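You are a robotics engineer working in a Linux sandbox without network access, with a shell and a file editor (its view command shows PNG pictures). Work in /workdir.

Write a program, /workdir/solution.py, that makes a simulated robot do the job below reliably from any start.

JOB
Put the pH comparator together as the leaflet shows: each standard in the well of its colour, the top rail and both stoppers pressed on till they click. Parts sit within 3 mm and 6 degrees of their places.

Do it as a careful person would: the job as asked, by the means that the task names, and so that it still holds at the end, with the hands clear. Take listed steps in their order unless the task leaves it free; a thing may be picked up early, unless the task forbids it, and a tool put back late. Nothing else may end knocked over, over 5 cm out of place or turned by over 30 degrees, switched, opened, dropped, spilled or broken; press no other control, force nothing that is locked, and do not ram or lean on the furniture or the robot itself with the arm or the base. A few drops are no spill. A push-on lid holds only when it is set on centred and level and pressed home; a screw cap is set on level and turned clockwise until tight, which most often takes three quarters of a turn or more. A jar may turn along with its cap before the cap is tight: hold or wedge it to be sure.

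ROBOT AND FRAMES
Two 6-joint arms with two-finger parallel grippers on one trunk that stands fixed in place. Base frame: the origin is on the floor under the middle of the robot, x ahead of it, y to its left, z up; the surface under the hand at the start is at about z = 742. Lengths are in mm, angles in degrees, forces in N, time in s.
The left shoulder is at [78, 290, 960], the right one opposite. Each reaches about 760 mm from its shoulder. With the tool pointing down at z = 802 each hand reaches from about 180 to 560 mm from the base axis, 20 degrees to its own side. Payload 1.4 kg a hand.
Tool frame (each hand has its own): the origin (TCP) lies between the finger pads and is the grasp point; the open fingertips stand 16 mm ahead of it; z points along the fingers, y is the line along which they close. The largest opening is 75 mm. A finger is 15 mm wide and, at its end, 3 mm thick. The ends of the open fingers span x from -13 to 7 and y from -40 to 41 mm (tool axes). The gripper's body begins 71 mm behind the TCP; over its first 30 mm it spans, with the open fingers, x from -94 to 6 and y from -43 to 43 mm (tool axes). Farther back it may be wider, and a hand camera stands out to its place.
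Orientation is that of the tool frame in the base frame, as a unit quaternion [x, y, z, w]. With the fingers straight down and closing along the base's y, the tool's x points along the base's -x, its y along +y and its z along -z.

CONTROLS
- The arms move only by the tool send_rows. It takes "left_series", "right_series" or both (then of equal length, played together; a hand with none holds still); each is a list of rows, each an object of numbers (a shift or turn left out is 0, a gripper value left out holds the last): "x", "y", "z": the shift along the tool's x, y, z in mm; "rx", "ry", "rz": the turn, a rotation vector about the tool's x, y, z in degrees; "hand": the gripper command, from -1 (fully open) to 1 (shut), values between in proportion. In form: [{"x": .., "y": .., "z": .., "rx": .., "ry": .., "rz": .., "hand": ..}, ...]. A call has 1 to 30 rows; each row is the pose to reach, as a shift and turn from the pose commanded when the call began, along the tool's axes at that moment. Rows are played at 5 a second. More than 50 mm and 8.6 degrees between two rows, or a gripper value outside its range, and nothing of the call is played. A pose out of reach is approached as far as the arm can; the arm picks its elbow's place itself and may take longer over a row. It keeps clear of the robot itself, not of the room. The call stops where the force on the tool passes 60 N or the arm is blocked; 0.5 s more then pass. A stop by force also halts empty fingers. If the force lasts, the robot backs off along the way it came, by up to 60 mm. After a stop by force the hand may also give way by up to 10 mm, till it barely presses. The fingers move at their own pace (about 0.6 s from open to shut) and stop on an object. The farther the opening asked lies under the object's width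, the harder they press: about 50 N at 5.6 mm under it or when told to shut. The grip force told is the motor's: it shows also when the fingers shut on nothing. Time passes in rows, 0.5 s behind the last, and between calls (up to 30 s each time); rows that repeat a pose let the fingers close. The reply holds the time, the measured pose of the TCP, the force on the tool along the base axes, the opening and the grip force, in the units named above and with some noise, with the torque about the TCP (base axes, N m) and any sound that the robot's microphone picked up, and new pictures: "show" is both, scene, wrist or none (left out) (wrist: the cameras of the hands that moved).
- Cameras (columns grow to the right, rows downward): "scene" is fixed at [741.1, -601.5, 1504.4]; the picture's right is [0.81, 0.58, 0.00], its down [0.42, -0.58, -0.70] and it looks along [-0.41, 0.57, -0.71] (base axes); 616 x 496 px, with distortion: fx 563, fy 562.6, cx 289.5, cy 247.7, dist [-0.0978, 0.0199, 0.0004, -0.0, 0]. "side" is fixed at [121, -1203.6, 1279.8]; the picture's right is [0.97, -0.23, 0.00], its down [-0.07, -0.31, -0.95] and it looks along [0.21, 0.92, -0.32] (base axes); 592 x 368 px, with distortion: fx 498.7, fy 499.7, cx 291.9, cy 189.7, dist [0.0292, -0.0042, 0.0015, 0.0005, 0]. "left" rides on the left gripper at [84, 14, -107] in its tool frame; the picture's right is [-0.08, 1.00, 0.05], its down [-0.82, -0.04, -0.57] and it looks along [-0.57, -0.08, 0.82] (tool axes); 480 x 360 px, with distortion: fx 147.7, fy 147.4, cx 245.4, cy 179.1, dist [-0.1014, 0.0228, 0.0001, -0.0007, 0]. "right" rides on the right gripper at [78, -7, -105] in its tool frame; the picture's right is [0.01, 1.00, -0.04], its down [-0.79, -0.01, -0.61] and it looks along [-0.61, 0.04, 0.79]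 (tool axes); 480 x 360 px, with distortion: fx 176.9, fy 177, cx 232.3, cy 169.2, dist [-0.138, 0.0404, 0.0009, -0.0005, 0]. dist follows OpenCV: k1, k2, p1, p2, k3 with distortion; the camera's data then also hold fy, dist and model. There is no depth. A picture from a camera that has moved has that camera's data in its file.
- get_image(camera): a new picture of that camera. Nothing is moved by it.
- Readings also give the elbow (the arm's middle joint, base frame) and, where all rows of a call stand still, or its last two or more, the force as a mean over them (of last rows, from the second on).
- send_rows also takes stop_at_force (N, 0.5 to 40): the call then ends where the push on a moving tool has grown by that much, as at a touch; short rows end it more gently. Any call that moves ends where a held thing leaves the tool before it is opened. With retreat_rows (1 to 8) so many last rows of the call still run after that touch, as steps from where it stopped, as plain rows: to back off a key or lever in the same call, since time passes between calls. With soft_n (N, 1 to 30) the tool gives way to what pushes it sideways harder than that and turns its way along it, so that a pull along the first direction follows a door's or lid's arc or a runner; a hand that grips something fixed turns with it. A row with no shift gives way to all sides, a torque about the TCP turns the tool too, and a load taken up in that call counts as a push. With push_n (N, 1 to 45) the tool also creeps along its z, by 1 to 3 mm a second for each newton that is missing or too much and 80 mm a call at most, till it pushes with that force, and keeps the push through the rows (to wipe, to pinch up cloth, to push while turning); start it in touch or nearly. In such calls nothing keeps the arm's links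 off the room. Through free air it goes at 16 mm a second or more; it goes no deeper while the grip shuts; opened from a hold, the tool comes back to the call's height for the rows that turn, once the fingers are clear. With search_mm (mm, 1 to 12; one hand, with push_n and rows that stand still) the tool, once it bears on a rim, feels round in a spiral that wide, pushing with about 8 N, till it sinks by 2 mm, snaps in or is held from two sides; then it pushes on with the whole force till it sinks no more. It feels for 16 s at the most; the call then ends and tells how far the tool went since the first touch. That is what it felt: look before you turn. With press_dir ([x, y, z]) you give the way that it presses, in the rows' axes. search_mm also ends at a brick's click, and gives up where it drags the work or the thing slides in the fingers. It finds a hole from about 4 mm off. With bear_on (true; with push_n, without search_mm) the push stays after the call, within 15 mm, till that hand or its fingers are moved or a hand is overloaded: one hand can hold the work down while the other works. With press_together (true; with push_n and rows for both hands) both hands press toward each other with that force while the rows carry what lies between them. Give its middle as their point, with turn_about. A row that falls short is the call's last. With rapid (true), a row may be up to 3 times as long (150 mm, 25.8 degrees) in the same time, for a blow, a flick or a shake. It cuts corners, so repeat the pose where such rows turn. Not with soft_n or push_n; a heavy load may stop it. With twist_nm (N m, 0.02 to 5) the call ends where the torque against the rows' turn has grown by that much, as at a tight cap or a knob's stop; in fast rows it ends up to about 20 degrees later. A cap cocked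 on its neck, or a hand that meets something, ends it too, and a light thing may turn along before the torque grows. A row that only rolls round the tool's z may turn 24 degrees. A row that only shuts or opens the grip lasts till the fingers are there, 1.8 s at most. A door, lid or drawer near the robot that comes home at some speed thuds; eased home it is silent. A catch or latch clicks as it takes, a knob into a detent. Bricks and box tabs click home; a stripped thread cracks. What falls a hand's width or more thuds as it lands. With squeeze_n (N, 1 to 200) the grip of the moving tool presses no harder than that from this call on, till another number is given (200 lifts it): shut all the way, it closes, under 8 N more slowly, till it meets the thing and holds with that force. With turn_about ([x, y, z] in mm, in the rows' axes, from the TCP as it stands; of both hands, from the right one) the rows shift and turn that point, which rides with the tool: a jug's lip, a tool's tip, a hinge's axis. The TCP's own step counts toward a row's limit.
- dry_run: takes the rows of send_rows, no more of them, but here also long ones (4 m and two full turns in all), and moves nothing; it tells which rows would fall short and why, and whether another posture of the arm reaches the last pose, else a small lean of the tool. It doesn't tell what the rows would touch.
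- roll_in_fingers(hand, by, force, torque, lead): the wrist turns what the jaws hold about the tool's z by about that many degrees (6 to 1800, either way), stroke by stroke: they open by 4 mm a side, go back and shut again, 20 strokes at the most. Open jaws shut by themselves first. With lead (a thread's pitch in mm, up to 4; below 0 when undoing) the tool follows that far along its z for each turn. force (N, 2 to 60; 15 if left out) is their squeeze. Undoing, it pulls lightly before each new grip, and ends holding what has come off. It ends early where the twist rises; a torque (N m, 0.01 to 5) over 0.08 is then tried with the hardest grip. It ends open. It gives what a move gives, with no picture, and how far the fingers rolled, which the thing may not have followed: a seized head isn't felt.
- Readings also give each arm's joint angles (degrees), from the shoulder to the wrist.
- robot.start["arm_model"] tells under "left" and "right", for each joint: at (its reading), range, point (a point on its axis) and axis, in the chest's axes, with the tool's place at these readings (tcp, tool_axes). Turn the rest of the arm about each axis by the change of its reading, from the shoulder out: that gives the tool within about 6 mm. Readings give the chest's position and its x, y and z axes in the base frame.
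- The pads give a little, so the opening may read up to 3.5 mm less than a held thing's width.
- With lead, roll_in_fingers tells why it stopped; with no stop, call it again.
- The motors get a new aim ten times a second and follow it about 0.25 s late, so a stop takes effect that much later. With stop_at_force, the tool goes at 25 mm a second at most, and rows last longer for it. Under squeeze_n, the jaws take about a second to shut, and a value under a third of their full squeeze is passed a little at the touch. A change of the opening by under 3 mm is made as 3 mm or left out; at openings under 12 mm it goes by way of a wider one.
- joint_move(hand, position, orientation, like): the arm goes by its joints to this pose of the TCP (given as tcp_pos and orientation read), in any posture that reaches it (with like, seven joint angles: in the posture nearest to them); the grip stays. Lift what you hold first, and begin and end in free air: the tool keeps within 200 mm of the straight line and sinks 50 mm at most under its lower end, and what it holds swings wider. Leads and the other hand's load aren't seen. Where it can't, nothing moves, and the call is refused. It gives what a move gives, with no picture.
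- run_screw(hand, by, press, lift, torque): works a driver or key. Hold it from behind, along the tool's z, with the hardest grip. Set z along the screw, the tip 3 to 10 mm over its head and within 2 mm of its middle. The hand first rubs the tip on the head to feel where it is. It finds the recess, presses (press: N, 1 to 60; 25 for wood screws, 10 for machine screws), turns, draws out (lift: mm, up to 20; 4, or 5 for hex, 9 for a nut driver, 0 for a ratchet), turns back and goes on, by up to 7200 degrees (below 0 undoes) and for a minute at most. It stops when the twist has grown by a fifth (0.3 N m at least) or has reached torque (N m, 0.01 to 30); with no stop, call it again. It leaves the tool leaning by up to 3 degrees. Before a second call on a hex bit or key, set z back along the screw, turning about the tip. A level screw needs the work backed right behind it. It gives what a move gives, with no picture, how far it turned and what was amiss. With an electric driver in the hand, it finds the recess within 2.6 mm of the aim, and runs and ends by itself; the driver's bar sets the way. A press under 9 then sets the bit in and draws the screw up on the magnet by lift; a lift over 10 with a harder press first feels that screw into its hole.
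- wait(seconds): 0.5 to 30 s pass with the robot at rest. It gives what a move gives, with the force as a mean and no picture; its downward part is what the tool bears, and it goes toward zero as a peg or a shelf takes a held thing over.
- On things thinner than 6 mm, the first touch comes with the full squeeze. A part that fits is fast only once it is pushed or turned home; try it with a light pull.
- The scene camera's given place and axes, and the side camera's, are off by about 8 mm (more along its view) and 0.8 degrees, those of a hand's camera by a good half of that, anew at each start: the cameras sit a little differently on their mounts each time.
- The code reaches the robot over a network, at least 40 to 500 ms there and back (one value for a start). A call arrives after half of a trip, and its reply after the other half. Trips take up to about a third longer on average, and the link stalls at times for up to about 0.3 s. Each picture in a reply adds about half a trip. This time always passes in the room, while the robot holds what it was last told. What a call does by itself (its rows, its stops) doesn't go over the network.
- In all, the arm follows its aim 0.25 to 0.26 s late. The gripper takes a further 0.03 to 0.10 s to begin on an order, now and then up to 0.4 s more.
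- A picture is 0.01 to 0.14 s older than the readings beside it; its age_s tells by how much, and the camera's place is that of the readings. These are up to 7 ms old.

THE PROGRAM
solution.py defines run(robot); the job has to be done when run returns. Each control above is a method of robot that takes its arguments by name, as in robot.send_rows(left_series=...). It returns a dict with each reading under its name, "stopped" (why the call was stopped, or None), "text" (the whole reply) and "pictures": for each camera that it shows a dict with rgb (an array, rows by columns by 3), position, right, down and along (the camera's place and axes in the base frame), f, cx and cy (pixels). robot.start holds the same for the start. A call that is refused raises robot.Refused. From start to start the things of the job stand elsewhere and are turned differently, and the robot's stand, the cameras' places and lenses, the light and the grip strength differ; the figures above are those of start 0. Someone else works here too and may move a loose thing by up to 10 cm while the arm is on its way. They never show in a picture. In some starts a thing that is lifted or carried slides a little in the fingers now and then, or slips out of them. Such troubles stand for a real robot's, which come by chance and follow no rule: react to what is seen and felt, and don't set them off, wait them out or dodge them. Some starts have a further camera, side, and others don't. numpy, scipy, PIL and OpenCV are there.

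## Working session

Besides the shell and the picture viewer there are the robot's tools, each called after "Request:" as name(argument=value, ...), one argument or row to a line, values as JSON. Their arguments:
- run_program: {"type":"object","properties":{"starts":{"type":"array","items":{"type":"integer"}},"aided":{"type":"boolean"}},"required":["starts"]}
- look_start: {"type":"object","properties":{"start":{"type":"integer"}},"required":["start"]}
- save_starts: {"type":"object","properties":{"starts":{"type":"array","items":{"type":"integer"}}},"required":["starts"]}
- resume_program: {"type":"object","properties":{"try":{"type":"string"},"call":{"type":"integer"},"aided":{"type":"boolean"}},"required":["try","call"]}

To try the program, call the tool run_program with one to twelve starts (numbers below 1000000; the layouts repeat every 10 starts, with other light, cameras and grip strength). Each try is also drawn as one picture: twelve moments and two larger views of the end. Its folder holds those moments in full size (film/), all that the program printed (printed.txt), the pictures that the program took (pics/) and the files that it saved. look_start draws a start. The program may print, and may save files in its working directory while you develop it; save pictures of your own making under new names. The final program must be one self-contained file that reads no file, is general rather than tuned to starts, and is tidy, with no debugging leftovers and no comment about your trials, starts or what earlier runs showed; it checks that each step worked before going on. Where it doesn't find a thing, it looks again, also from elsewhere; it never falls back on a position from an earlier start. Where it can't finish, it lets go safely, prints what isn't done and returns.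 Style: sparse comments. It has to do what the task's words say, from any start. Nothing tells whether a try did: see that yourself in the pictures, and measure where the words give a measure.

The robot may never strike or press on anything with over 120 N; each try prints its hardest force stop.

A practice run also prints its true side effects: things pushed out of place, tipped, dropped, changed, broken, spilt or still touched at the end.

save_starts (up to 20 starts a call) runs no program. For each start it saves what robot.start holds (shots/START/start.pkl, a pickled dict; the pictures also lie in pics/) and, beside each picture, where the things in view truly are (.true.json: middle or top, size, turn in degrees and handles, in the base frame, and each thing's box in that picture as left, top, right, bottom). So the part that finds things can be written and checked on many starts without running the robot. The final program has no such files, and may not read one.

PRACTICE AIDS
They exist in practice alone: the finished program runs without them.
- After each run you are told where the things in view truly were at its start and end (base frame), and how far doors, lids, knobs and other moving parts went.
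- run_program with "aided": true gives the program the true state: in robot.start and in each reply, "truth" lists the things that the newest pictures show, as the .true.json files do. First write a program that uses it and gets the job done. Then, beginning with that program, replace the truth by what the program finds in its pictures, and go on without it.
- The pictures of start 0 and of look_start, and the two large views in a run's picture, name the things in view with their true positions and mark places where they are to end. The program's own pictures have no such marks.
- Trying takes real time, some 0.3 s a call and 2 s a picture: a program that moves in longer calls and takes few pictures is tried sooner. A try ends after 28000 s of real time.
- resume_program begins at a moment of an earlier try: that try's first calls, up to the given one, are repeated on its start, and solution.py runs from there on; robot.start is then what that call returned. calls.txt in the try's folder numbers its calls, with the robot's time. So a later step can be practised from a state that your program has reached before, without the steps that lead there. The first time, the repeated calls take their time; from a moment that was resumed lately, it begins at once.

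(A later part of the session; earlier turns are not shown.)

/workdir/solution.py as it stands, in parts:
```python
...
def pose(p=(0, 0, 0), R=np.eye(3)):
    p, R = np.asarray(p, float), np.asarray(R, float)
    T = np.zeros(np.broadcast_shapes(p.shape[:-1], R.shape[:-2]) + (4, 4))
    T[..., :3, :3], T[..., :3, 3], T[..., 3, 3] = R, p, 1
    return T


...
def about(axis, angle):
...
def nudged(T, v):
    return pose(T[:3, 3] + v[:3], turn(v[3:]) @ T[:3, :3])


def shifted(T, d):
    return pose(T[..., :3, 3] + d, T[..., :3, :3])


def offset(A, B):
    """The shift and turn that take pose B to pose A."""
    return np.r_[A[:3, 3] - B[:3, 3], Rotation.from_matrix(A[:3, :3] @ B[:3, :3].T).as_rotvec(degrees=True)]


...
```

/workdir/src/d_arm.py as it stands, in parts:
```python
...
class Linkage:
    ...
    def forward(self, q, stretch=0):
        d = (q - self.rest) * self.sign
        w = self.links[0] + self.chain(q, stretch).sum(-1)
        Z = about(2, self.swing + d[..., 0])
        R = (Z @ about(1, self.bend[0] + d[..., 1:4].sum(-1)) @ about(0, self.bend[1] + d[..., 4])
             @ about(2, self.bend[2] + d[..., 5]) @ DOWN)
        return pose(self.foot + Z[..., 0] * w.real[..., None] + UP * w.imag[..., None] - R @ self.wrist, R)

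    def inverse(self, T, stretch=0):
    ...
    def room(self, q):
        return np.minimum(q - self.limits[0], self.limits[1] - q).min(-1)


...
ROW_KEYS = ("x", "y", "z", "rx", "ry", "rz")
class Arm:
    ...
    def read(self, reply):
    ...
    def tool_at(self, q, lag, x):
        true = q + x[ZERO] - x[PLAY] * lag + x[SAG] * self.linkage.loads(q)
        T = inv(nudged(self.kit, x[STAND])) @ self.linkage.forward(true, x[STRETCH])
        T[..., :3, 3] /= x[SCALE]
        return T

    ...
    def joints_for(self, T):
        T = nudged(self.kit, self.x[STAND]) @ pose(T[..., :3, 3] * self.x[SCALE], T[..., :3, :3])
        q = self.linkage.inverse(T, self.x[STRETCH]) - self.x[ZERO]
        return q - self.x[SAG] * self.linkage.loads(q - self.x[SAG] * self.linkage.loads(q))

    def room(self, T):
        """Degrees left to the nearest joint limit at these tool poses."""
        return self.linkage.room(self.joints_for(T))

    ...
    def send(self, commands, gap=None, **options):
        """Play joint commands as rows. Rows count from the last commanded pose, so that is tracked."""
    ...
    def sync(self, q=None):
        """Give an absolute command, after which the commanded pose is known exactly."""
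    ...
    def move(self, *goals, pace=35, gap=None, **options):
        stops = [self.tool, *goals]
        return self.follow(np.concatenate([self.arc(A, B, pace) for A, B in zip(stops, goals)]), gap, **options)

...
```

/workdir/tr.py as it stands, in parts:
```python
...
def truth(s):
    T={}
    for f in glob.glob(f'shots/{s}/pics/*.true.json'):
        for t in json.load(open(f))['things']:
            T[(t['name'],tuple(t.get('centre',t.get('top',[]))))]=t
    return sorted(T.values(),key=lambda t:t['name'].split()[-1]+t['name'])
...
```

```bash
cd /workdir && cat src/d_arm.py src/x_survey.py src/z_dev.py tr.py
```

```text
# ---------------------------------------------------------------- arms

JOINTS = [0, 1, 3, 4, 5, 6]


class Linkage:
    """Closed-form kinematics of one arm in the base frame, for single poses or stacks of them."""

    def __init__(self, model, chest):
        self.rest, self.limits = np.array(model["at"])[JOINTS], np.array(model["range"])[JOINTS].T
        P, A = np.array(model["point"])[JOINTS] + chest, np.array(model["axis"])[JOINTS]
        R = Rotation.from_matrix(np.transpose(model["tool_axes"])).as_matrix()
        self.foot, self.swing = P[0], heading(P[3] - P[0])
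        out = about(2, self.swing)[:, 0]
        wrist = P[4] + A[4] * ((P[5] - P[4]) @ A[4])
        self.wrist = (wrist - model["tcp"] - chest) @ R
        self.links = np.diff([(p - P[0]) @ (out + 1j * UP) for p in (*P[:4], wrist)])
        self.sign = np.sign([A[0, 2], *(A[1:4] @ np.cross(UP, out)), A[4] @ out, -A[5] @ R[:, 2]])
        self.bend = self.wrist_angles(self.swing, R)
        self.limits[0, 2] = self.rest[2] - np.angle(self.links[1] / self.links[2], deg=True) + 7

    @staticmethod
    def wrist_angles(swing, R):
        M = about(2, -swing) @ R @ DOWN
        return np.degrees(np.stack([np.arctan2(M[..., 0, 2], M[..., 2, 2]), -np.arcsin(np.clip(M[..., 1, 2], -1, 1)),
                                    np.arctan2(M[..., 1, 0], M[..., 1, 1])], -1))

    def chain(self, q, stretch=0):
        """Upper arm, forearm and wrist link as complex numbers, outward + i * up."""
        d = (q - self.rest) * self.sign
        return self.links[1:] * (1 + stretch / abs(self.links[1:])) * np.exp(-1j * np.radians(np.cumsum(d[..., 1:4], -1)))

    def forward(self, q, stretch=0):
        d = (q - self.rest) * self.sign
        w = self.links[0] + self.chain(q, stretch).sum(-1)
        Z = about(2, self.swing + d[..., 0])
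        R = (Z @ about(1, self.bend[0] + d[..., 1:4].sum(-1)) @ about(0, self.bend[1] + d[..., 4])
             @ about(2, self.bend[2] + d[..., 5]) @ DOWN)
        return pose(self.foot + Z[..., 0] * w.real[..., None] + UP * w.imag[..., None] - R @ self.wrist, R)

    def inverse(self, T, stretch=0):
        upper, fore, last = self.links[1:] * (1 + stretch / abs(self.links[1:]))
        w = T[..., :3, 3] + T[..., :3, :3] @ self.wrist - self.foot
        bend = wrap(self.wrist_angles(heading(w), T[..., :3, :3]) - self.bend)
        z = np.hypot(w[..., 0], w[..., 1]) + 1j * w[..., 2] - self.links[0] - last * np.exp(-1j * np.radians(bend[..., 0]))
        cosine = (abs(z) ** 2 + abs(upper) ** 2 - abs(fore) ** 2) / (2 * abs(z) * abs(upper))
        elbow = z / abs(z) * abs(upper) * np.exp(1j * np.arccos(np.clip(cosine, -1, 1)))
        a, b = -np.angle(elbow / upper, deg=True), -np.angle((z - elbow) / fore, deg=True)
        d = np.stack([heading(w) - self.swing, a, b - a, bend[..., 0] - b, bend[..., 1], bend[..., 2]], -1)
        return self.rest + d * self.sign

    def loads(self, q):
        """Rough gravity torques on the joints, N m."""
        upper, fore, last = np.moveaxis(self.chain(q).real, -1, 0) / 1000
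        lean = -0.4 * np.sin(np.radians(self.bend[1] + (q[..., 4] - self.rest[4]) * self.sign[4]))
        return np.stack([0 * last, 30 * upper + 19 * fore + 19 * last, 19 * (fore + last), 19 * last, lean, 0 * last], -1) * self.sign

    def room(self, q):
        return np.minimum(q - self.limits[0], self.limits[1] - q).min(-1)


# An arm's unknowns: joint zeros, backlash, sag, link lengths, camera mount, stand and the kit's scale.
ZERO, PLAY, SAG, STRETCH, MOUNT, STAND, SCALE = np.s_[0:6, 6:12, 12:18, 18:21, 21:27, 27:33, 33]
GUESS = np.r_[[0] * 6, [0.1] * 6, 0, 0.05, 0.05, 0.5, 0.5, 0, [0] * 15, 1.0]
DOUBT = np.r_[[3] * 6, [0.1] * 6, 0.01, 0.1, 0.15, 0.5, 0.7, 0.01, [1.5] * 3, [3] * 3, [0.5] * 3, 20, 20, 15, 0.8, 0.8, 3, 0.06]
JITTER = np.diag(np.square([0.5, 0.5, 0.5, 0.14, 0.14, 0.14]))
# How far each joint trails its command when it last turned down (first row) or up, degrees.
DRAG = np.array([[-0.45, -1.8, -1.3, -0.75, -0.85, -0.8], [0.45, 1.5, 0.8, 0.75, 0.85, 0.8]])
ROW_KEYS = ("x", "y", "z", "rx", "ry", "rz")


class Arm:
    """One arm: a self-calibrating model of where it truly is, and moves that allow for joint friction."""

    def __init__(self, robot, side):
        self.robot, self.side = robot, side
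        self.linkage = Linkage(robot.start["arm_model"][side], np.array(robot.start["chest position"]))
        self.x, self.spread, self.sightings = GUESS.copy(), np.diag(DOUBT ** 2), []
        self.kit = pose()
        self.drag, self.lag = DRAG.copy(), np.zeros(6)
        self.held = self.grip = None
        self.read(robot.start)
        self.command, self.synced = self.reading, False
        self.bracket = inv(self.reading) @ View(robot.start["pictures"][side]).T

    def read(self, reply):
        def get(key):
            return np.array(reply[f"{self.side}_{key}"], float)

        told = pose(get("tcp_pos"), Rotation.from_quat(get("orientation")).as_matrix())
        q = get("joint angles")[JOINTS]
        r, A = jacobian(lambda x: np.r_[(x - q) / 0.04, offset(self.linkage.forward(x), told) / 0.08], q)
        self.q = q - np.linalg.lstsq(A, r, rcond=None)[0]
        self.reading = self.linkage.forward(self.q)
        self.gap, self.force, self.reply = float(get("finger_gap")), get("wrist_force"), reply

    def tool_at(self, q, lag, x):
        true = q + x[ZERO] - x[PLAY] * lag + x[SAG] * self.linkage.loads(q)
        T = inv(nudged(self.kit, x[STAND])) @ self.linkage.forward(true, x[STRETCH])
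        T[..., :3, 3] /= x[SCALE]
        return T

    def camera_on_tool(self, x):
        T = nudged(self.bracket, x[MOUNT])
        T[:3, 3] /= x[SCALE]
        return T

    @property
    def tool(self):
        return self.tool_at(self.q, self.lag, self.x)

    @property
    def foot(self):
        return apply(inv(nudged(self.kit, self.x[STAND])), self.linkage.foot) / self.x[SCALE]

    def joints_for(self, T):
        T = nudged(self.kit, self.x[STAND]) @ pose(T[..., :3, 3] * self.x[SCALE], T[..., :3, :3])
        q = self.linkage.inverse(T, self.x[STRETCH]) - self.x[ZERO]
        return q - self.x[SAG] * self.linkage.loads(q - self.x[SAG] * self.linkage.loads(q))

    def room(self, T):
        """Degrees left to the nearest joint limit at these tool poses."""
        return self.linkage.room(self.joints_for(T))

    # -- seeing

    def hand_mask(self, view):
        mask, back = np.zeros_like(view.mask), inv(nudged(self.bracket, self.x[MOUNT]))

        def fill(points, grow):
            u = view.lens(apply(back, points))[:, None] + grow * circle(0, 1, 8)[:, :2]
            cv2.fillConvexPoly(mask, cv2.convexHull(u.reshape(-1, 2).round().astype(np.int32)), 255)

        for side, k in itertools.product((-1, 1), range(len(FINGER) - 1)):
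            fill([(x, side * (self.gap / 2 + t), z) for z, x0, x1, thick in FINGER[k:k + 2]
                  for x in (x0, x1) for t in (0, thick)], 2.5 + 1.5 * k)
        fill(grid((-90, 10), np.linspace(-47, 47, 5), (-62, -101)).T, 9)
        fill(grid((-70, -15), (-30, 30), (-100, -130, -150)).T, 9)
        return mask

    def predict(self, q, lag, T):
        """How far camera pose T is from the model's, and the model's derivative by its unknowns."""
        r, A = jacobian(lambda x: offset(T, self.tool_at(q, lag, x) @ self.camera_on_tool(x)), self.x, 1e-4)
        return r, -A

    def look(self, others, touching=False):
        """Take a picture and find the camera's pose from the fixture; in free air, learn from it."""
        view = View(self.robot.get_image(camera=self.side)["pictures"][self.side])
        view.mask = self.hand_mask(view)
        view.T = guess = self.tool @ self.camera_on_tool(self.x)
        A = self.predict(self.q, self.lag, guess)[1]
        spread = A @ self.spread @ A.T + JITTER * (9 if touching else 1)
        rings = None
        if np.trace(spread[3:, 3:]) > 1.5:
            rings = find_rings(view, RINGS[3], 170, range(-12, 13, 2))
        info, pull = locate_camera(view, spread, others, rings)
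        if view.support < 0.25 or rings == {}:
            view.T, view.support = guess, 0
        elif not touching:
            soften = inv(np.eye(6) + info @ JITTER)
            self.learn((self.q, self.lag, guess, soften @ info, soften @ pull))
        view.tool = view.T @ inv(self.camera_on_tool(self.x))
        return view

    def learn(self, sighting):
        self.sightings.append(sighting)
        anew = len(self.sightings) <= 12
        for _ in range(3 if anew else 1):
            H = np.diag(DOUBT ** -2.0) if anew else inv(self.spread)
            b = H @ (GUESS - self.x) * anew
            for q, lag, T, info, pull in self.sightings if anew else [sighting]:
                r, A = self.predict(q, lag, T)
                H, b = H + A.T @ info @ A, b + A.T @ (info @ r + pull)
            self.spread = inv(H)
            self.x = self.x + self.spread @ b

    # -- moving

    def send(self, commands, gap=None, **options):
        """Play joint commands as rows. Rows count from the last commanded pose, so that is tracked."""
        for first in range(0, len(commands), 30):
            q = np.clip(commands[first:first + 30], self.linkage.limits[0] + 1, self.linkage.limits[1] - 1)
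            steps = [offset(T, pose()) for T in inv(self.command) @ self.linkage.forward(q)]
            steps = [np.r_[s[:3].round(1), s[3:].round(2)] for s in steps]
            rows = [dict(zip(ROW_KEYS, map(float, s))) for s in steps]
            if gap is not None:
                for row, g in zip(rows, np.broadcast_to(gap, len(commands))[first:]):
                    row["hand"] = float(np.clip(1 - g / 37.5, -1, 1))
            self.read(self.robot.send_rows(**{self.side + "_series": rows}, **options))
            trail = q[-1] - self.q
            self.lag = np.where(trail > 0.5 * self.drag[1], 1, np.where(trail < 0.5 * self.drag[0], -1, self.lag))
            self.command = self.command @ nudged(pose(), steps[-1])
            if self.reply["stopped"] or "push_n" in options or "out of reach" in self.reply["text"]:
                self.command, self.synced = self.reading, False
                break
        return self.reply

    def sync(self, q=None):
        """Give an absolute command, after which the commanded pose is known exactly."""
        q = np.clip(self.q if q is None else q, self.linkage.limits[0] + 3, self.linkage.limits[1] - 3)
        T = self.linkage.forward(q)
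        p, quat = T[:3, 3].round(1), Rotation.from_matrix(T[:3, :3]).as_quat().round(3)
        self.read(self.robot.joint_move(hand=self.side, position=p.tolist(), orientation=quat.tolist(),
                                        like=np.insert(q, 2, 0).tolist()))
        self.synced = not self.reply["stopped"]
        self.command = pose(p, Rotation.from_quat(quat).as_matrix()) if self.synced else self.reading

    def follow(self, path, gap=None, rest=2, **options):
        """Take the joints along path, leading each by its drag in the way that it is about to turn."""
        path = np.array(path)
        start = self.q - self.x[PLAY] * self.lag
        way, last = np.zeros_like(path), start
        for k, q in enumerate(path):
            way[k] = np.sign(q - last) * (abs(q - last) > 0.06)
            last = np.where(way[k] != 0, q, last)
        for k in range(len(path) - 2, -1, -1):
            way[k] = np.where(way[k] != 0, way[k], way[k + 1])
        for k in range(1, len(path)):
            way[k] = np.where(way[k] != 0, way[k], way[k - 1])
        lead = self.drag.mean(0) + way * np.ptp(self.drag, axis=0) / 2 + self.x[PLAY] * np.where(way, way, self.lag)
        commands = np.r_[path + lead, [path[-1] + lead[-1]] * rest] if rest else path + lead
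        return self.send(commands, gap, **options)

    def arc(self, A, B, pace):
        """Joint path from tool pose A to B that sweeps round the arm's foot; pace is units a row."""
        a, b = A[:3, 3] - self.foot, B[:3, 3] - self.foot
        sweep = wrap(heading(b) - heading(a))
        b, twist = about(2, -sweep) @ b, offset(pose(R=about(2, -sweep) @ B[:3, :3]), A)[3:]
        qa, qb = self.joints_for(A), self.joints_for(B)
        n = int(max(norm(B[:3, 3] - A[:3, 3]), 6 * (norm(twist) + abs(sweep)), 6 * abs(qb - qa)[5]) / pace * 1.5) + 2
        t = np.arange(1, n + 1) / n
        t = t * t * (3 - 2 * t)
        R = self.tool_at(qa + t[:, None] * (qb - qa), 0, self.x)[:, :3, :3]
        p = self.foot + (about(2, sweep * t) @ (a + t[:, None] * (b - a))[..., None])[..., 0]
        return self.joints_for(pose(p, R))

    def move(self, *goals, pace=35, gap=None, **options):
        stops = [self.tool, *goals]
        return self.follow(np.concatenate([self.arc(A, B, pace) for A, B in zip(stops, goals)]), gap, **options)

    def park(self):
        """Draw back to the arm's own side, high over the bench."""
        side = np.sign(self.linkage.foot[1])
        self.sync(self.linkage.inverse(pose(self.linkage.foot + [190, 170 * side, 50], aim(40 * side))))

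    def viewpoints(self, target, heights, rolls=(0,), sides=(0,)):
        """Reachable tool poses whose camera has target in the free part of its picture."""
        yaw, pitch, roll, ahead, side, height = grid(range(-100, 101, 20), (-20, -10, 0, 15, 30, 45), rolls,
                                                     (2, 10, 18), sides, heights)
        R = aim(heading(target - self.foot) + yaw, pitch, roll)
        ray = (R @ about(1, -ahead) @ about(0, side))[:, :, 2]
        eye = target + ray * ((height - target[2]) / np.minimum(ray[:, 2], -0.1))[:, None]
        T = pose(eye - R @ self.camera_on_tool(self.x)[:3, 3], R)
        good = (self.room(T) > 6) & (T[:, 2, 3] > SAFE_Z + 16) & (norm(T[:, :2, 3] - self.foot[:2], axis=1) > 190)
        return T[good], eye[good], np.c_[yaw, pitch, ahead][good]


class Job:
    def __init__(self, robot):
        self.robot = robot
        self.arms = [Arm(robot, side) for side in ("left", "right")]
        self.views = []

    def find_block(self):
        for camera in ("scene", "side"):
            view = View(self.robot.get_image(camera=camera)["pictures"][camera])
            rings = find_rings(view, (520, 0, 772), 480, range(-40, 41, 2))
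            if rings:
                X = view.on_plane(np.array(list(rings.values())), 772)
                step, middle = np.polyfit(np.array(list(rings)) - 3, X, 1)
                return pose(middle - 26 * UP, about(2, heading(step) - 90))

    def calibrate(self, arm):
        T, eye, _ = arm.viewpoints(RINGS[3] - [15, 0, 0], (170, 200, 240, 280), (-25, 0, 25), (-25, 0, 25))
        far = norm(eye - RINGS[3], axis=1)
        keep = (far < max(330, far.min() + 90)) & (T[:, 2, 3] > SAFE_Z + 40)
        T, far = T[keep], far[keep]
        q = arm.joints_for(T) * [2, 1, 0.7, 1, 1.5, 0.7]
        novelty = -far - 3 * abs(arm.joints_for(T)[:, 5])
        taken = []
        for _ in range(14):
            taken.append(novelty.argmax())
            arm.move(T[taken[-1]])
            self.views.append(arm.look([]))
            print(arm.side, round(self.views[-1].support, 2), offset(self.views[-1].tool, arm.tool).round(2))
            if len(arm.sightings) >= 8:
                break
            novelty = np.min([norm(q - q[k], axis=1) for k in taken], axis=0) - 0.15 * far - 999 * (arm.room(T) < 4)
        print(arm.x.round(2))

    def view_of(self, arm, target, height):
        T, eye, angles = arm.viewpoints(target, (height,))
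        if not len(T):
            return np.inf, None
        cost = norm(eye[:, :2] - target[:2], axis=1) + abs(angles[:, 0]) + 4 * abs(angles[:, 2] - 10)
        return cost.min(), T[cost.argmin()]

def main(robot):
    job = Job(robot); DEV['job'] = job
    for arm in job.arms:
        arm.park()
    kit = job.find_block()
    print(kit.round(2))
    for arm in job.arms:
        arm.kit = kit
        job.calibrate(arm)
        ys = (60, 190, 320) if arm.side == 'left' else (-60, -180, -300, -420)
        for k, y in enumerate(ys):
            for x in (30, -90, -200)[::(-1) ** k]:
                cost, T = job.view_of(arm, np.array([x, y, 20.]), 240)
                if T is not None:
                    arm.move(T); job.views.append(arm.look([]))
                    print(x, y, int(cost), round(job.views[-1].support, 2), offset(job.views[-1].tool, arm.tool).round(2), offset(T, arm.tool).round(1))
        print(arm.x.round(2))
        arm.park()

DEV = {}


def run(robot):
    import pickle, traceback, time
    np.set_printoptions(suppress=True, precision=2, linewidth=220)
    log = [("start", {}, robot.start)]

    class Spy:
        start, Refused = robot.start, robot.Refused

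        def __getattr__(self, name):
            def call(**k):
                o = getattr(robot, name)(**k)
                log.append((name, k, o))
                return o
            return call
    DEV['log'] = log
    views, moves = [], []
    look, send = Arm.look, Arm.send

    def spy_look(self, *a, **k):
        v = look(self, *a, **k)
        v.index = len(log) - 1
        views.append(dict(i=len(log) - 1, side=self.side, T=v.T, tool=v.tool, q=self.q, lag=self.lag, x=self.x, gap=self.gap, support=v.support, kit=self.kit, model=self.tool, bracket=self.bracket,
                          held=self.held and self.held.name, grip=self.grip))
        return v

    def spy_send(self, commands, *a, **k):
        q0 = self.q
        o = send(self, commands, *a, **k)
        moves.append(dict(i=len(log) - 1, side=self.side, q0=q0, cmd=np.array(commands), q=self.q, loads=self.linkage.loads(self.q), synced=self.synced, tool=self.tool, force=self.force))
        return o
    Arm.look, Arm.send = spy_look, spy_send
    t0 = time.process_time()
    import contextlib
    with open('out.txt', 'w') as fh:
        try:
            with contextlib.redirect_stdout(fh):
                main(Spy())
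        except BaseException:
            fh.write(traceback.format_exc())
            print(traceback.format_exc()[-300:])
    print(DEV.get('summary', ''), end=' ')
    print('cpu', round(time.process_time() - t0), 'pics', len(views))
    pickle.dump(dict(log=log, views=views, moves=moves, notes=DEV.get('notes')), open("log.pkl", "wb"))
import json,glob
def truth(s):
    T={}
    for f in glob.glob(f'shots/{s}/pics/*.true.json'):
        for t in json.load(open(f))['things']:
            T[(t['name'],tuple(t.get('centre',t.get('top',[]))))]=t
    return sorted(T.values(),key=lambda t:t['name'].split()[-1]+t['name'])
if __name__=='__main__':
  for s in list(range(10))+[10]:
    print(s)
    for t in truth(s):
        print('  ',t['name'][:10].ljust(10),*[int(x) for x in t['centre']],'|',*[int(x) for x in t['size']],'|',int(t['yaw']),t['tilt'],'|',*[int(x) for x in t['foot_top_z']],*[k for k in t if k not in('name','centre','size','yaw','tilt','foot_top_z','box')])
```

View /workdir/start0/pics/000_scene.png

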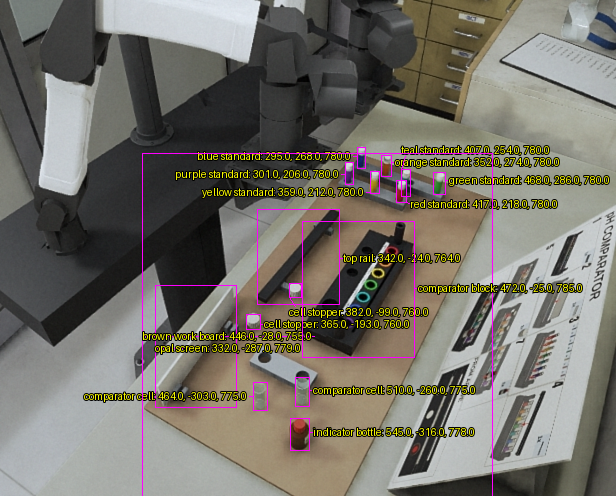

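```bash
cd /workdir && python3 -c "
from tr import *
for s in (0,1):
    print(s)
    for t in truth(s):
        print('  ',t['name'],t['centre'],t['size'],t['yaw'],t['tilt'],t['foot_top_z'],[ (k,t[k]) for k in t if k not in('name','centre','size','yaw','tilt','foot_top_z','box')])
"; ls runs; ls v | head -80; ls runs/004_start0/pics | head -80
```

```text
0
   comparator block [472.0, -25.0, 785.0] [262.0, 89.0, 70.0] -84.0 0 [750.0, 820.0] []
   brown work board [446.0, -28.0, 755.0] [736.0, 320.0, 25.0] -84.0 0 [742.0, 768.0] []
   indicator bottle [545.0, -316.0, 778.0] [27.0, 27.0, 56.0] 158.0 0 [750.0, 806.0] []
   comparator cell [510.0, -260.0, 775.0] [19.0, 19.0, 50.0] -117.0 0 [750.0, 801.0] []
   comparator cell [464.0, -303.0, 775.0] [19.0, 19.0, 50.0] -138.0 0 [750.0, 801.0] []
   top rail [342.0, -24.0, 764.0] [260.0, 19.0, 21.0] -86.0 0 [753.0, 774.0] []
   opal screen [332.0, -287.0, 779.0] [209.0, 4.0, 58.0] -81.0 0 [750.0, 808.0] []
   blue standard [295.0, 268.0, 780.0] [15.0, 15.0, 60.0] -149.0 0 [750.0, 810.0] []
   green standard [468.0, 286.0, 780.0] [15.0, 15.0, 60.0] -167.0 0 [750.0, 810.0] []
   orange standard [352.0, 274.0, 780.0] [15.0, 15.0, 60.0] -172.0 0 [750.0, 810.0] []
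   purple standard [301.0, 206.0, 780.0] [15.0, 15.0, 60.0] 159.0 0 [750.0, 810.0] []
   red standard [417.0, 218.0, 780.0] [15.0, 15.0, 60.0] 113.0 0 [750.0, 810.0] []
   teal standard [407.0, 254.0, 780.0] [15.0, 15.0, 60.0] 72.0 0 [750.0, 810.0] []
   yellow standard [359.0, 212.0, 780.0] [15.0, 15.0, 60.0] 149.0 0 [750.0, 810.0] []
   cell stopper [365.0, -193.0, 760.0] [21.0, 21.0, 19.0] -65.0 0 [750.0, 770.0] []
   cell stopper [382.0, -99.0, 760.0] [21.0, 21.0, 19.0] 8.0 0 [750.0, 770.0] []
1
   indicator bottle [604.0, -293.0, 761.0] [26.0, 26.0, 54.0] 162.0 0 [734.0, 788.0] []
   comparator cell [452.0, -141.0, 765.0] [19.0, 19.0, 48.0] 152.0 0 [741.0, 789.0] []
   comparator cell [546.0, -194.0, 765.0] [19.0, 19.0, 48.0] 168.0 0 [741.0, 789.0] []
   top rail [419.0, 170.0, 751.0] [250.0, 19.0, 20.0] 108.0 0 [741.0, 762.0] []
   opal screen [482.0, -166.0, 769.0] [201.0, 4.0, 56.0] 98.0 0 [741.0, 797.0] []
   blue standard [519.0, 386.0, 770.0] [14.0, 14.0, 58.0] -36.0 0 [741.0, 799.0] []
   green standard [527.0, 326.0, 770.0] [14.0, 14.0, 58.0] -56.0 0 [741.0, 799.0] []
   orange standard [464.0, 378.0, 770.0] [14.0, 14.0, 58.0] 34.0 0 [741.0, 799.0] []
   purple standard [563.0, 368.0, 770.0] [14.0, 14.0, 58.0] 59.0 0 [741.0, 799.0] []
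   red standard [416.0, 311.0, 770.0] [14.0, 14.0, 58.0] -153.0 0 [741.0, 799.0] []
   teal standard [383.0, 365.0, 770.0] [14.0, 14.0, 58.0] 88.0 0 [741.0, 799.0] []
   yellow standard [472.0, 318.0, 770.0] [14.0, 14.0, 58.0] -47.0 0 [741.0, 799.0] []
   cell stopper [674.0, -158.0, 750.0] [20.0, 20.0, 19.0] -10.0 0 [741.0, 760.0] []
   cell stopper [544.0, -299.0, 743.0] [20.0, 20.0, 19.0] -167.0 0 [734.0, 752.0] []
002_start0
003_start1
004_start0
005_start0
006_start1
006_start5
007_start0
007_start1
007_start2
007_start3
007_start4
007_start5
007_start6
007_start7
007_start8
007_start9
a.png
b.png
c.png
000_left.json
000_left.png
000_right.json
000_right.png
000_scene.json
000_scene.png
000_side.json
000_side.png
004_right.json
004_right.png
007_right.json
007_right.png
009_right.json
009_right.png
012_right.json
012_right.png
016_right.json
016_right.png
028_right.json
028_right.png
041_right.json
041_right.png
043_right.json
043_right.png
045_right.json
045_right.png
048_right.json
048_right.png
050_right.json
050_right.png
052_right.json
052_right.png
055_right.json
055_right.png
057_right.json
057_right.png
060_right.json
060_right.png
062_right.json
062_right.png
065_right.json
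065_right.png
067_right.json
067_right.png
070_right.json
070_right.png
072_right.json
072_right.png
075_right.json
075_right.png
077_right.json
077_right.png
080_right.json
080_right.png
082_right.json
082_right.png
085_right.json
085_right.png
087_right.json
087_right.png
091_left.json
091_left.png
094_left.json
094_left.png
096_left.json
096_left.png
099_left.json
099_left.png
101_left.json
101_left.png
104_left.json
104_left.png
105_right.json
105_right.png
107_right.json
107_right.png
108_left.json
108_left.png
111_right.json
111_right.png
```

```bash
cd /workdir && cat mont.py up.py && cd runs/004_start0/pics && python3 /workdir/mont.py /workdir/v/a.png 4 0.75 041_right.png 045_right.png 050_right.png 055_right.png 060_right.png 065_right.png 070_right.png 075_right.png 080_right.png 085_right.png 096_left.png 101_left.png
```

```text
import sys
from PIL import Image, ImageDraw
# mont.py out cols scale files...
out=sys.argv[1]; cols=int(sys.argv[2]); s=float(sys.argv[3]); fs=sys.argv[4:]
ims=[Image.open(f).convert('RGB') for f in fs]
w=int(max(i.width for i in ims)*s); h=int(max(i.height for i in ims)*s)
M=Image.new('RGB',(w*cols,h*((len(ims)+cols-1)//cols)))
for k,i in enumerate(ims):
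    i=i.resize((int(i.width*s),int(i.height*s)),Image.BICUBIC); ImageDraw.Draw(i).text((3,3),fs[k][-32:],fill=(255,255,0))
    M.paste(i,((k%cols)*w,(k//cols)*h))
M.save(out)
import sys
from PIL import Image
# up.py in out scale [l t r b]
im=Image.open(sys.argv[1]); s=float(sys.argv[3])
if len(sys.argv)>4: im=im.crop(tuple(map(int,sys.argv[4:8])))
im.resize((int(im.width*s),int(im.height*s)),Image.BICUBIC).save(sys.argv[2])
```

View /workdir/v/a.png

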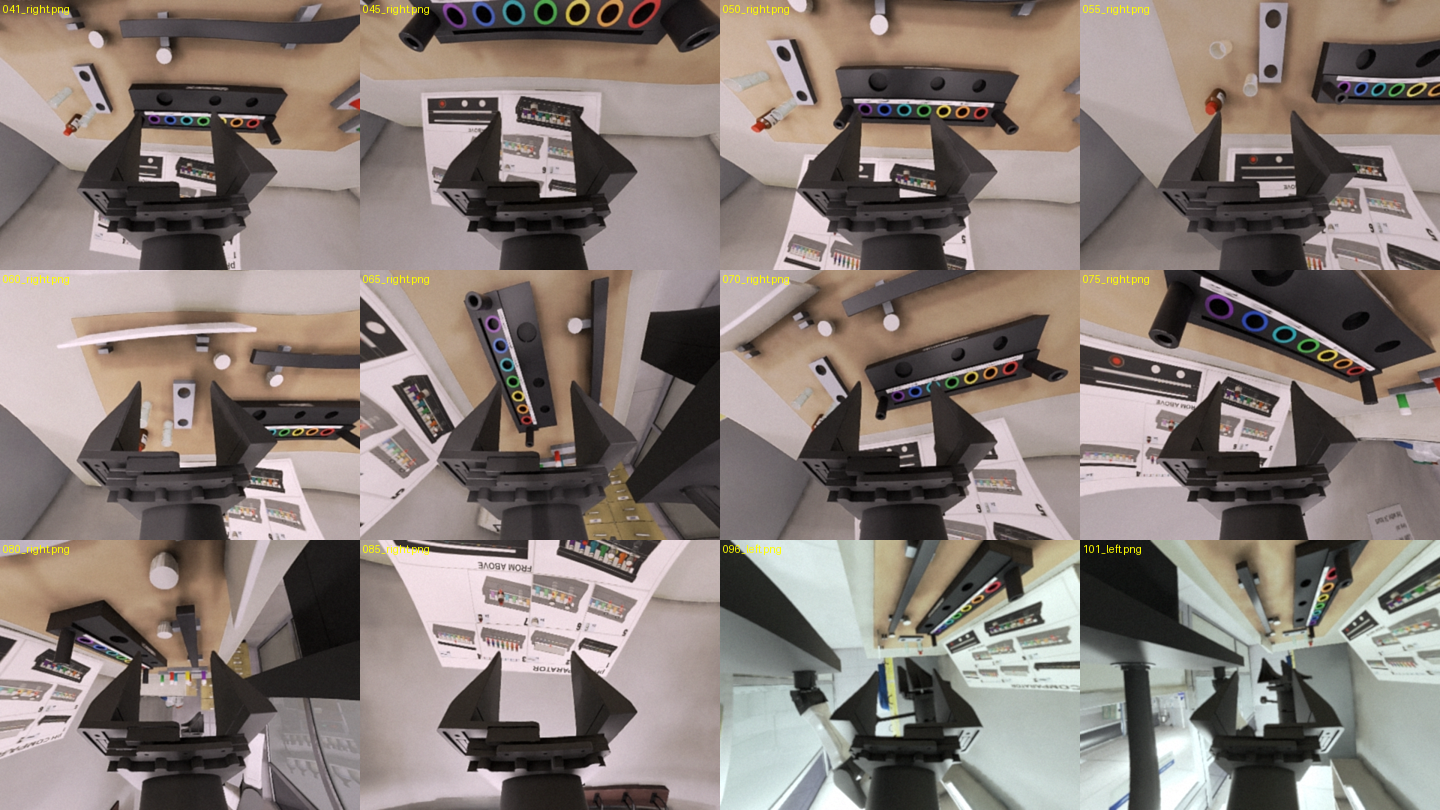

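```bash
cd /workdir && python3 - <<'E'
import re
s=open('src/d_arm.py').read()
old=s[s.index("    def send(self"):s.index("    def sync(self")]
new='''    def send(self, commands, gap=None, **options):
        """Play joint commands as rows. Rows count from the last commanded pose, so that is tracked."""
        commands = np.clip(commands, self.linkage.limits[0] + 1, self.linkage.limits[1] - 1)
        poses = [self.command]
        for T in self.linkage.forward(commands):
            last, d = poses[-1], offset(T, poses[-1])
            n = 1 + int(max(norm(d[:3]) / 48, norm(d[3:]) / 8.3))
            poses += [nudged(last, d * (k + 1) / n) for k in range(n)]
        hand = {} if gap is None else {"hand": float(np.clip(1 - gap / 37.5, -1, 1))}
        for first in range(1, len(poses), 30):
            steps = [offset(inv(self.command) @ T, pose()) for T in poses[first:first + 30]]
            steps = [np.r_[s[:3].round(1), s[3:].round(2)] for s in steps]
            rows = [dict(zip(ROW_KEYS, map(float, s)), **hand) for s in steps]
            self.read(self.robot.send_rows(**{self.side + "_series": rows}, **options))
            self.command = self.command @ nudged(pose(), steps[-1])
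            if self.reply["stopped"] or "push_n" in options or "out of reach" in self.reply["text"]:
                self.command, self.synced = self.reading, False
                break
            trail = self.linkage.inverse(self.command) - self.q
            self.lag = np.where(trail > 0.5 * self.drag[1], 1, np.where(trail < 0.5 * self.drag[0], -1, self.lag))
        return self.reply

'''
s=s.replace(old,new)
old=s[s.index("        R = self.tool_at(qa + t"):s.index("    def move(self")]
new='''        T = self.tool_at(qa + t[:, None] * (qb - qa), 0, self.x)
        p = self.foot + (about(2, sweep * t) @ (a + t[:, None] * (b - a))[..., None])[..., 0]
        for share in (1, 0.5, 0):
            path = self.joints_for(shifted(T, share * (p - T[:, :3, 3])))
            if self.linkage.room(path).min() > min(2, self.linkage.room(qa), self.linkage.room(qb)) - 0.5:
                break
        return path

'''
s=s.replace(old,new)
open('src/d_arm.py','w').write(s)
E
cat src/[a-d]_*.py src/x_survey.py src/z_dev.py > solution.py; cat runs/007_start6/out.txt | cut -c1-200 | head -70
```

```text
[[  0.99  -0.17   0.   494.91]
 [  0.17   0.99   0.     7.76]
 [  0.     0.     1.   746.  ]
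 [  0.     0.     0.     1.  ]]
left 0.71 [ 0. -0. -0.  0. -0. -0.]
left 0.66 [-0.01 -0.02  0.08 -0.01  0.02  0.01]
left 0.72 [ 0.18 -0.28 -0.2  -0.01  0.05 -0.14]
left 0.67 [-0.03 -0.26 -0.1  -0.04  0.02 -0.07]
left 0.74 [ 0.23  0.19 -0.02  0.05 -0.01 -0.  ]
left 0.66 [ 0.03  0.05 -0.04  0.03  0.01  0.06]
left 0.72 [-0.22 -0.24  0.13  0.08 -0.1  -0.04]
left 0.67 [-0.32 -0.06  0.12 -0.06 -0.02 -0.04]
[ 0.23  0.13  0.12  0.85 -0.48 -0.48  0.13  0.08  0.02  0.06  0.07  0.09  0.    0.05  0.06  0.18  0.57  0.    0.02 -0.26  0.04 -0.51 -0.06  4.42 -0.63  0.09  0.01 -2.46  0.49  1.8   0.16  0.97  0.43  
30 60 100 0.65 [ 0.45  0.21 -0.11  0.01  0.12  0.01] [-0.1  1.8 -0.2  0.4 -0.   0.2]
-90 60 78 0.68 [ 0.05  0.04 -0.14 -0.02  0.01  0.12] [ 0.3  1.   1.4  0.2 -0.2  0.2]
-200 60 38 0.71 [ 0.05 -0.04 -0.55 -0.   -0.01 -0.01] [-0.7  1.1  1.8 -0.   0.   0.1]
-200 190 0 0.69 [ 0.43 -0.08 -0.63  0.07 -0.11 -0.02] [-1.4  0.3  0.7  0.1  0.2 -0.1]
-90 190 38 0.73 [-0.49  0.2  -0.09  0.04  0.08  0.14] [-2.1 -0.1  1.3 -0.2  0.3 -0. ]
30 190 80 0.65 [ 0.25  0.04 -0.16  0.01  0.05  0.12] [-0.5  0.8 -1.2  0.2  0.1  0. ]
30 320 78 0.64 [-0.16  0.38  0.18  0.08  0.15  0.17] [ 1.  -0.1  2.7 -0.  -0.4 -0.1]
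-90 320 0 0.7 [-0.05  0.19  0.24  0.06 -0.09 -0.01] [-0.4  0.3  0.7  0.2 -0.   0.1]
-200 320 0 0.64 [ 0.46 -0.83 -0.8  -0.06 -0.03 -0.04] [-1.7  0.3 -1.6  0.2  0.7  0.1]
[ 0.21 -0.99  0.82  1.47 -0.52 -0.5   0.15  0.11  0.03  0.03  0.09  0.08  0.    0.13 -0.15  0.67  0.56  0.   -0.64  0.46 -0.3  -0.58  0.07  6.27 -0.58  0.03  0.01 -3.48  0.81  6.5   0.12  0.98  0.36  
right 0.72 [ 0. -0. -0. -0. -0. -0.]
right 0.68 [ 0.03  0.06 -0.01  0.01  0.02 -0.02]
right 0.29 [-0.04 -0.02  0.05  0.02  0.06 -0.04]
right 0.49 [ 0.24  0.11 -0.13  0.07 -0.1   0.  ]
right 0.75 [ 1.21  0.06 -0.79 -0.11 -0.17 -0.06]
right 0.46 [ 0.37  0.27  0.1   0.04 -0.06  0.1 ]
right 0.35 [-0.61  0.92 -0.06 -0.06 -0.05  0.16]
right 0.72 [ 0.33 -0.07  0.15 -0.06 -0.15 -0.08]
[-0.44 -2.95 -1.88  4.91  1.02 -1.33  0.07  0.01 -0.19  0.18  0.12  0.02  0.    0.19  0.09  0.55  0.38  0.   -0.04  0.49 -0.74 -2.06 -1.74  3.09  0.32 -0.23  0.07 -3.18 -2.05 24.37  0.12  0.26  0.4   
30 -60 169 0.32 [-0.48 -0.22  1.04 -0.09 -0.05 -0.15] [ 0.8 -0.9  1.5 -0.5 -0.3 -0.2]
-90 -60 78 0.71 [ 0.41  0.09  0.    0.01 -0.04 -0.04] [-1.1 -1.2 -1.6 -0.   0.6 -0.2]
-200 -60 0 0.65 [ 0.38  0.09 -0.91 -0.13 -0.07 -0.  ] [-0.3 -1.9  2.9 -0.2 -0.2 -0.1]
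-200 -180 0 0.54 [ 0.04  1.25 -0.78  0.14  0.1   0.09] [-0.7  1.8  1.4  0.6  0.1  0.2]
-90 -180 38 0.68 [-0.35  1.52  0.06 -0.06 -0.02  0.06] [ 0.2 -0.5  0.  -0.3  0.1 -0. ]
30 -180 139 0.65 [-0.15  0.13 -0.2  -0.08  0.12 -0.22] [ 0.5 -0.2  3.8  0.1 -0.4 -0. ]
30 -300 169 0.3 [-0.06  0.05  0.76  0.03 -0.24  0.05] [ 0.4 -0.3  0.9 -0.3 -0.1 -0.2]
-90 -300 38 0.46 [-0.04  0.56 -0.06  0.01 -0.07 -0.1 ] [-0.4  1.1 -1.8  0.4  0.3  0.3]
-200 -300 0 0.68 [ 0.67  1.31 -0.97  0.02 -0.01  0.12] [-0.3 -0.6  1.4 -0.5  0.1 -0.1]
-200 -420 38 0.47 [ 0.72  1.13 -0.71  0.13  0.13  0.13] [-0.2  1.5  0.2  0.1  0.1  0.2]
-90 -420 80 0.44 [ 0.63  1.21 -0.03  0.26 -0.15  0.05] [-0.8  0.4 -2.5  0.2  0.4  0.2]
30 -420 169 0.54 [ 0.84  0.15  1.05  0.09 -0.32 -0.01] [ 0.7 -0.3  3.4 -0.  -0.8 -0.2]
[-0.35 -3.39  0.94  5.02  1.03 -1.18  0.1  -0.04 -0.15  0.07  0.05  0.05  0.    0.21 -0.44  1.15  0.83  0.   -0.01  0.4   0.06 -1.28 -1.95 -1.68  0.36 -0.27  0.07 -4.89 -3.1  24.55  0.07  0.52  0.36  
```

Request:
run_program(
  starts=[1],
)

```text
start 1: the program ran to its end; ended at 258 s after 96 calls; force stops 0; side effects: none; picture: runs/008_start1/film.png
truly, at the start (base frame, mm): green standard middle [527.0, 326.0, 770.0], turned -56.0 degrees; purple standard middle [563.0, 368.0, 770.0], turned 59.0 degrees; orange standard middle [464.0, 378.0, 770.0], turned 34.0 degrees; blue standard middle [519.0, 386.0, 770.0], turned -36.0 degrees; red standard middle [416.0, 311.0, 770.0], turned -153.0 degrees; teal standard middle [383.0, 365.0, 770.0], turned 88.0 degrees; yellow standard middle [472.0, 318.0, 770.0], turned -47.0 degrees; opal screen middle [482.0, -166.0, 769.0], turned 98.0 degrees; comparator cell middle [452.0, -141.0, 765.0], turned 152.0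 degrees; comparator cell middle [546.0, -194.0, 765.0], turned 168.0 degrees; indicator bottle middle [604.0, -293.0, 761.0], turned 162.0 degrees; top rail middle [419.0, 170.0, 751.0], turned 108.0 degrees; cell stopper middle [674.0, -158.0, 750.0], turned -10.0 degrees; cell stopper middle [544.0, -299.0, 743.0], turned -167.0 degrees
truly, at the end (base frame, mm): green standard middle [527.0, 326.0, 770.0], turned -56.0 degrees; purple standard middle [563.0, 368.0, 770.0], turned 59.0 degrees; orange standard middle [464.0, 378.0, 770.0], turned 34.0 degrees; blue standard middle [519.0, 386.0, 770.0], turned -36.0 degrees; red standard middle [416.0, 311.0, 770.0], turned -153.0 degrees; teal standard middle [383.0, 365.0, 770.0], turned 88.0 degrees; yellow standard middle [472.0, 318.0, 770.0], turned -47.0 degrees; opal screen middle [482.0, -166.0, 769.0], turned 98.0 degrees; comparator cell middle [452.0, -141.0, 765.0], turned 152.0 degrees; comparator cell middle [546.0, -194.0, 765.0], turned 168.0 degrees; indicator bottle middle [604.0, -293.0, 761.0], turned 162.0 degrees; top rail middle [419.0, 170.0, 751.0], turned 108.0 degrees; cell stopper middle [674.0, -158.0, 750.0], turned -10.0 degrees; cell stopper middle [544.0, -299.0, 743.0], turned -167.0 degrees
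 cpu 5 pics 38
```

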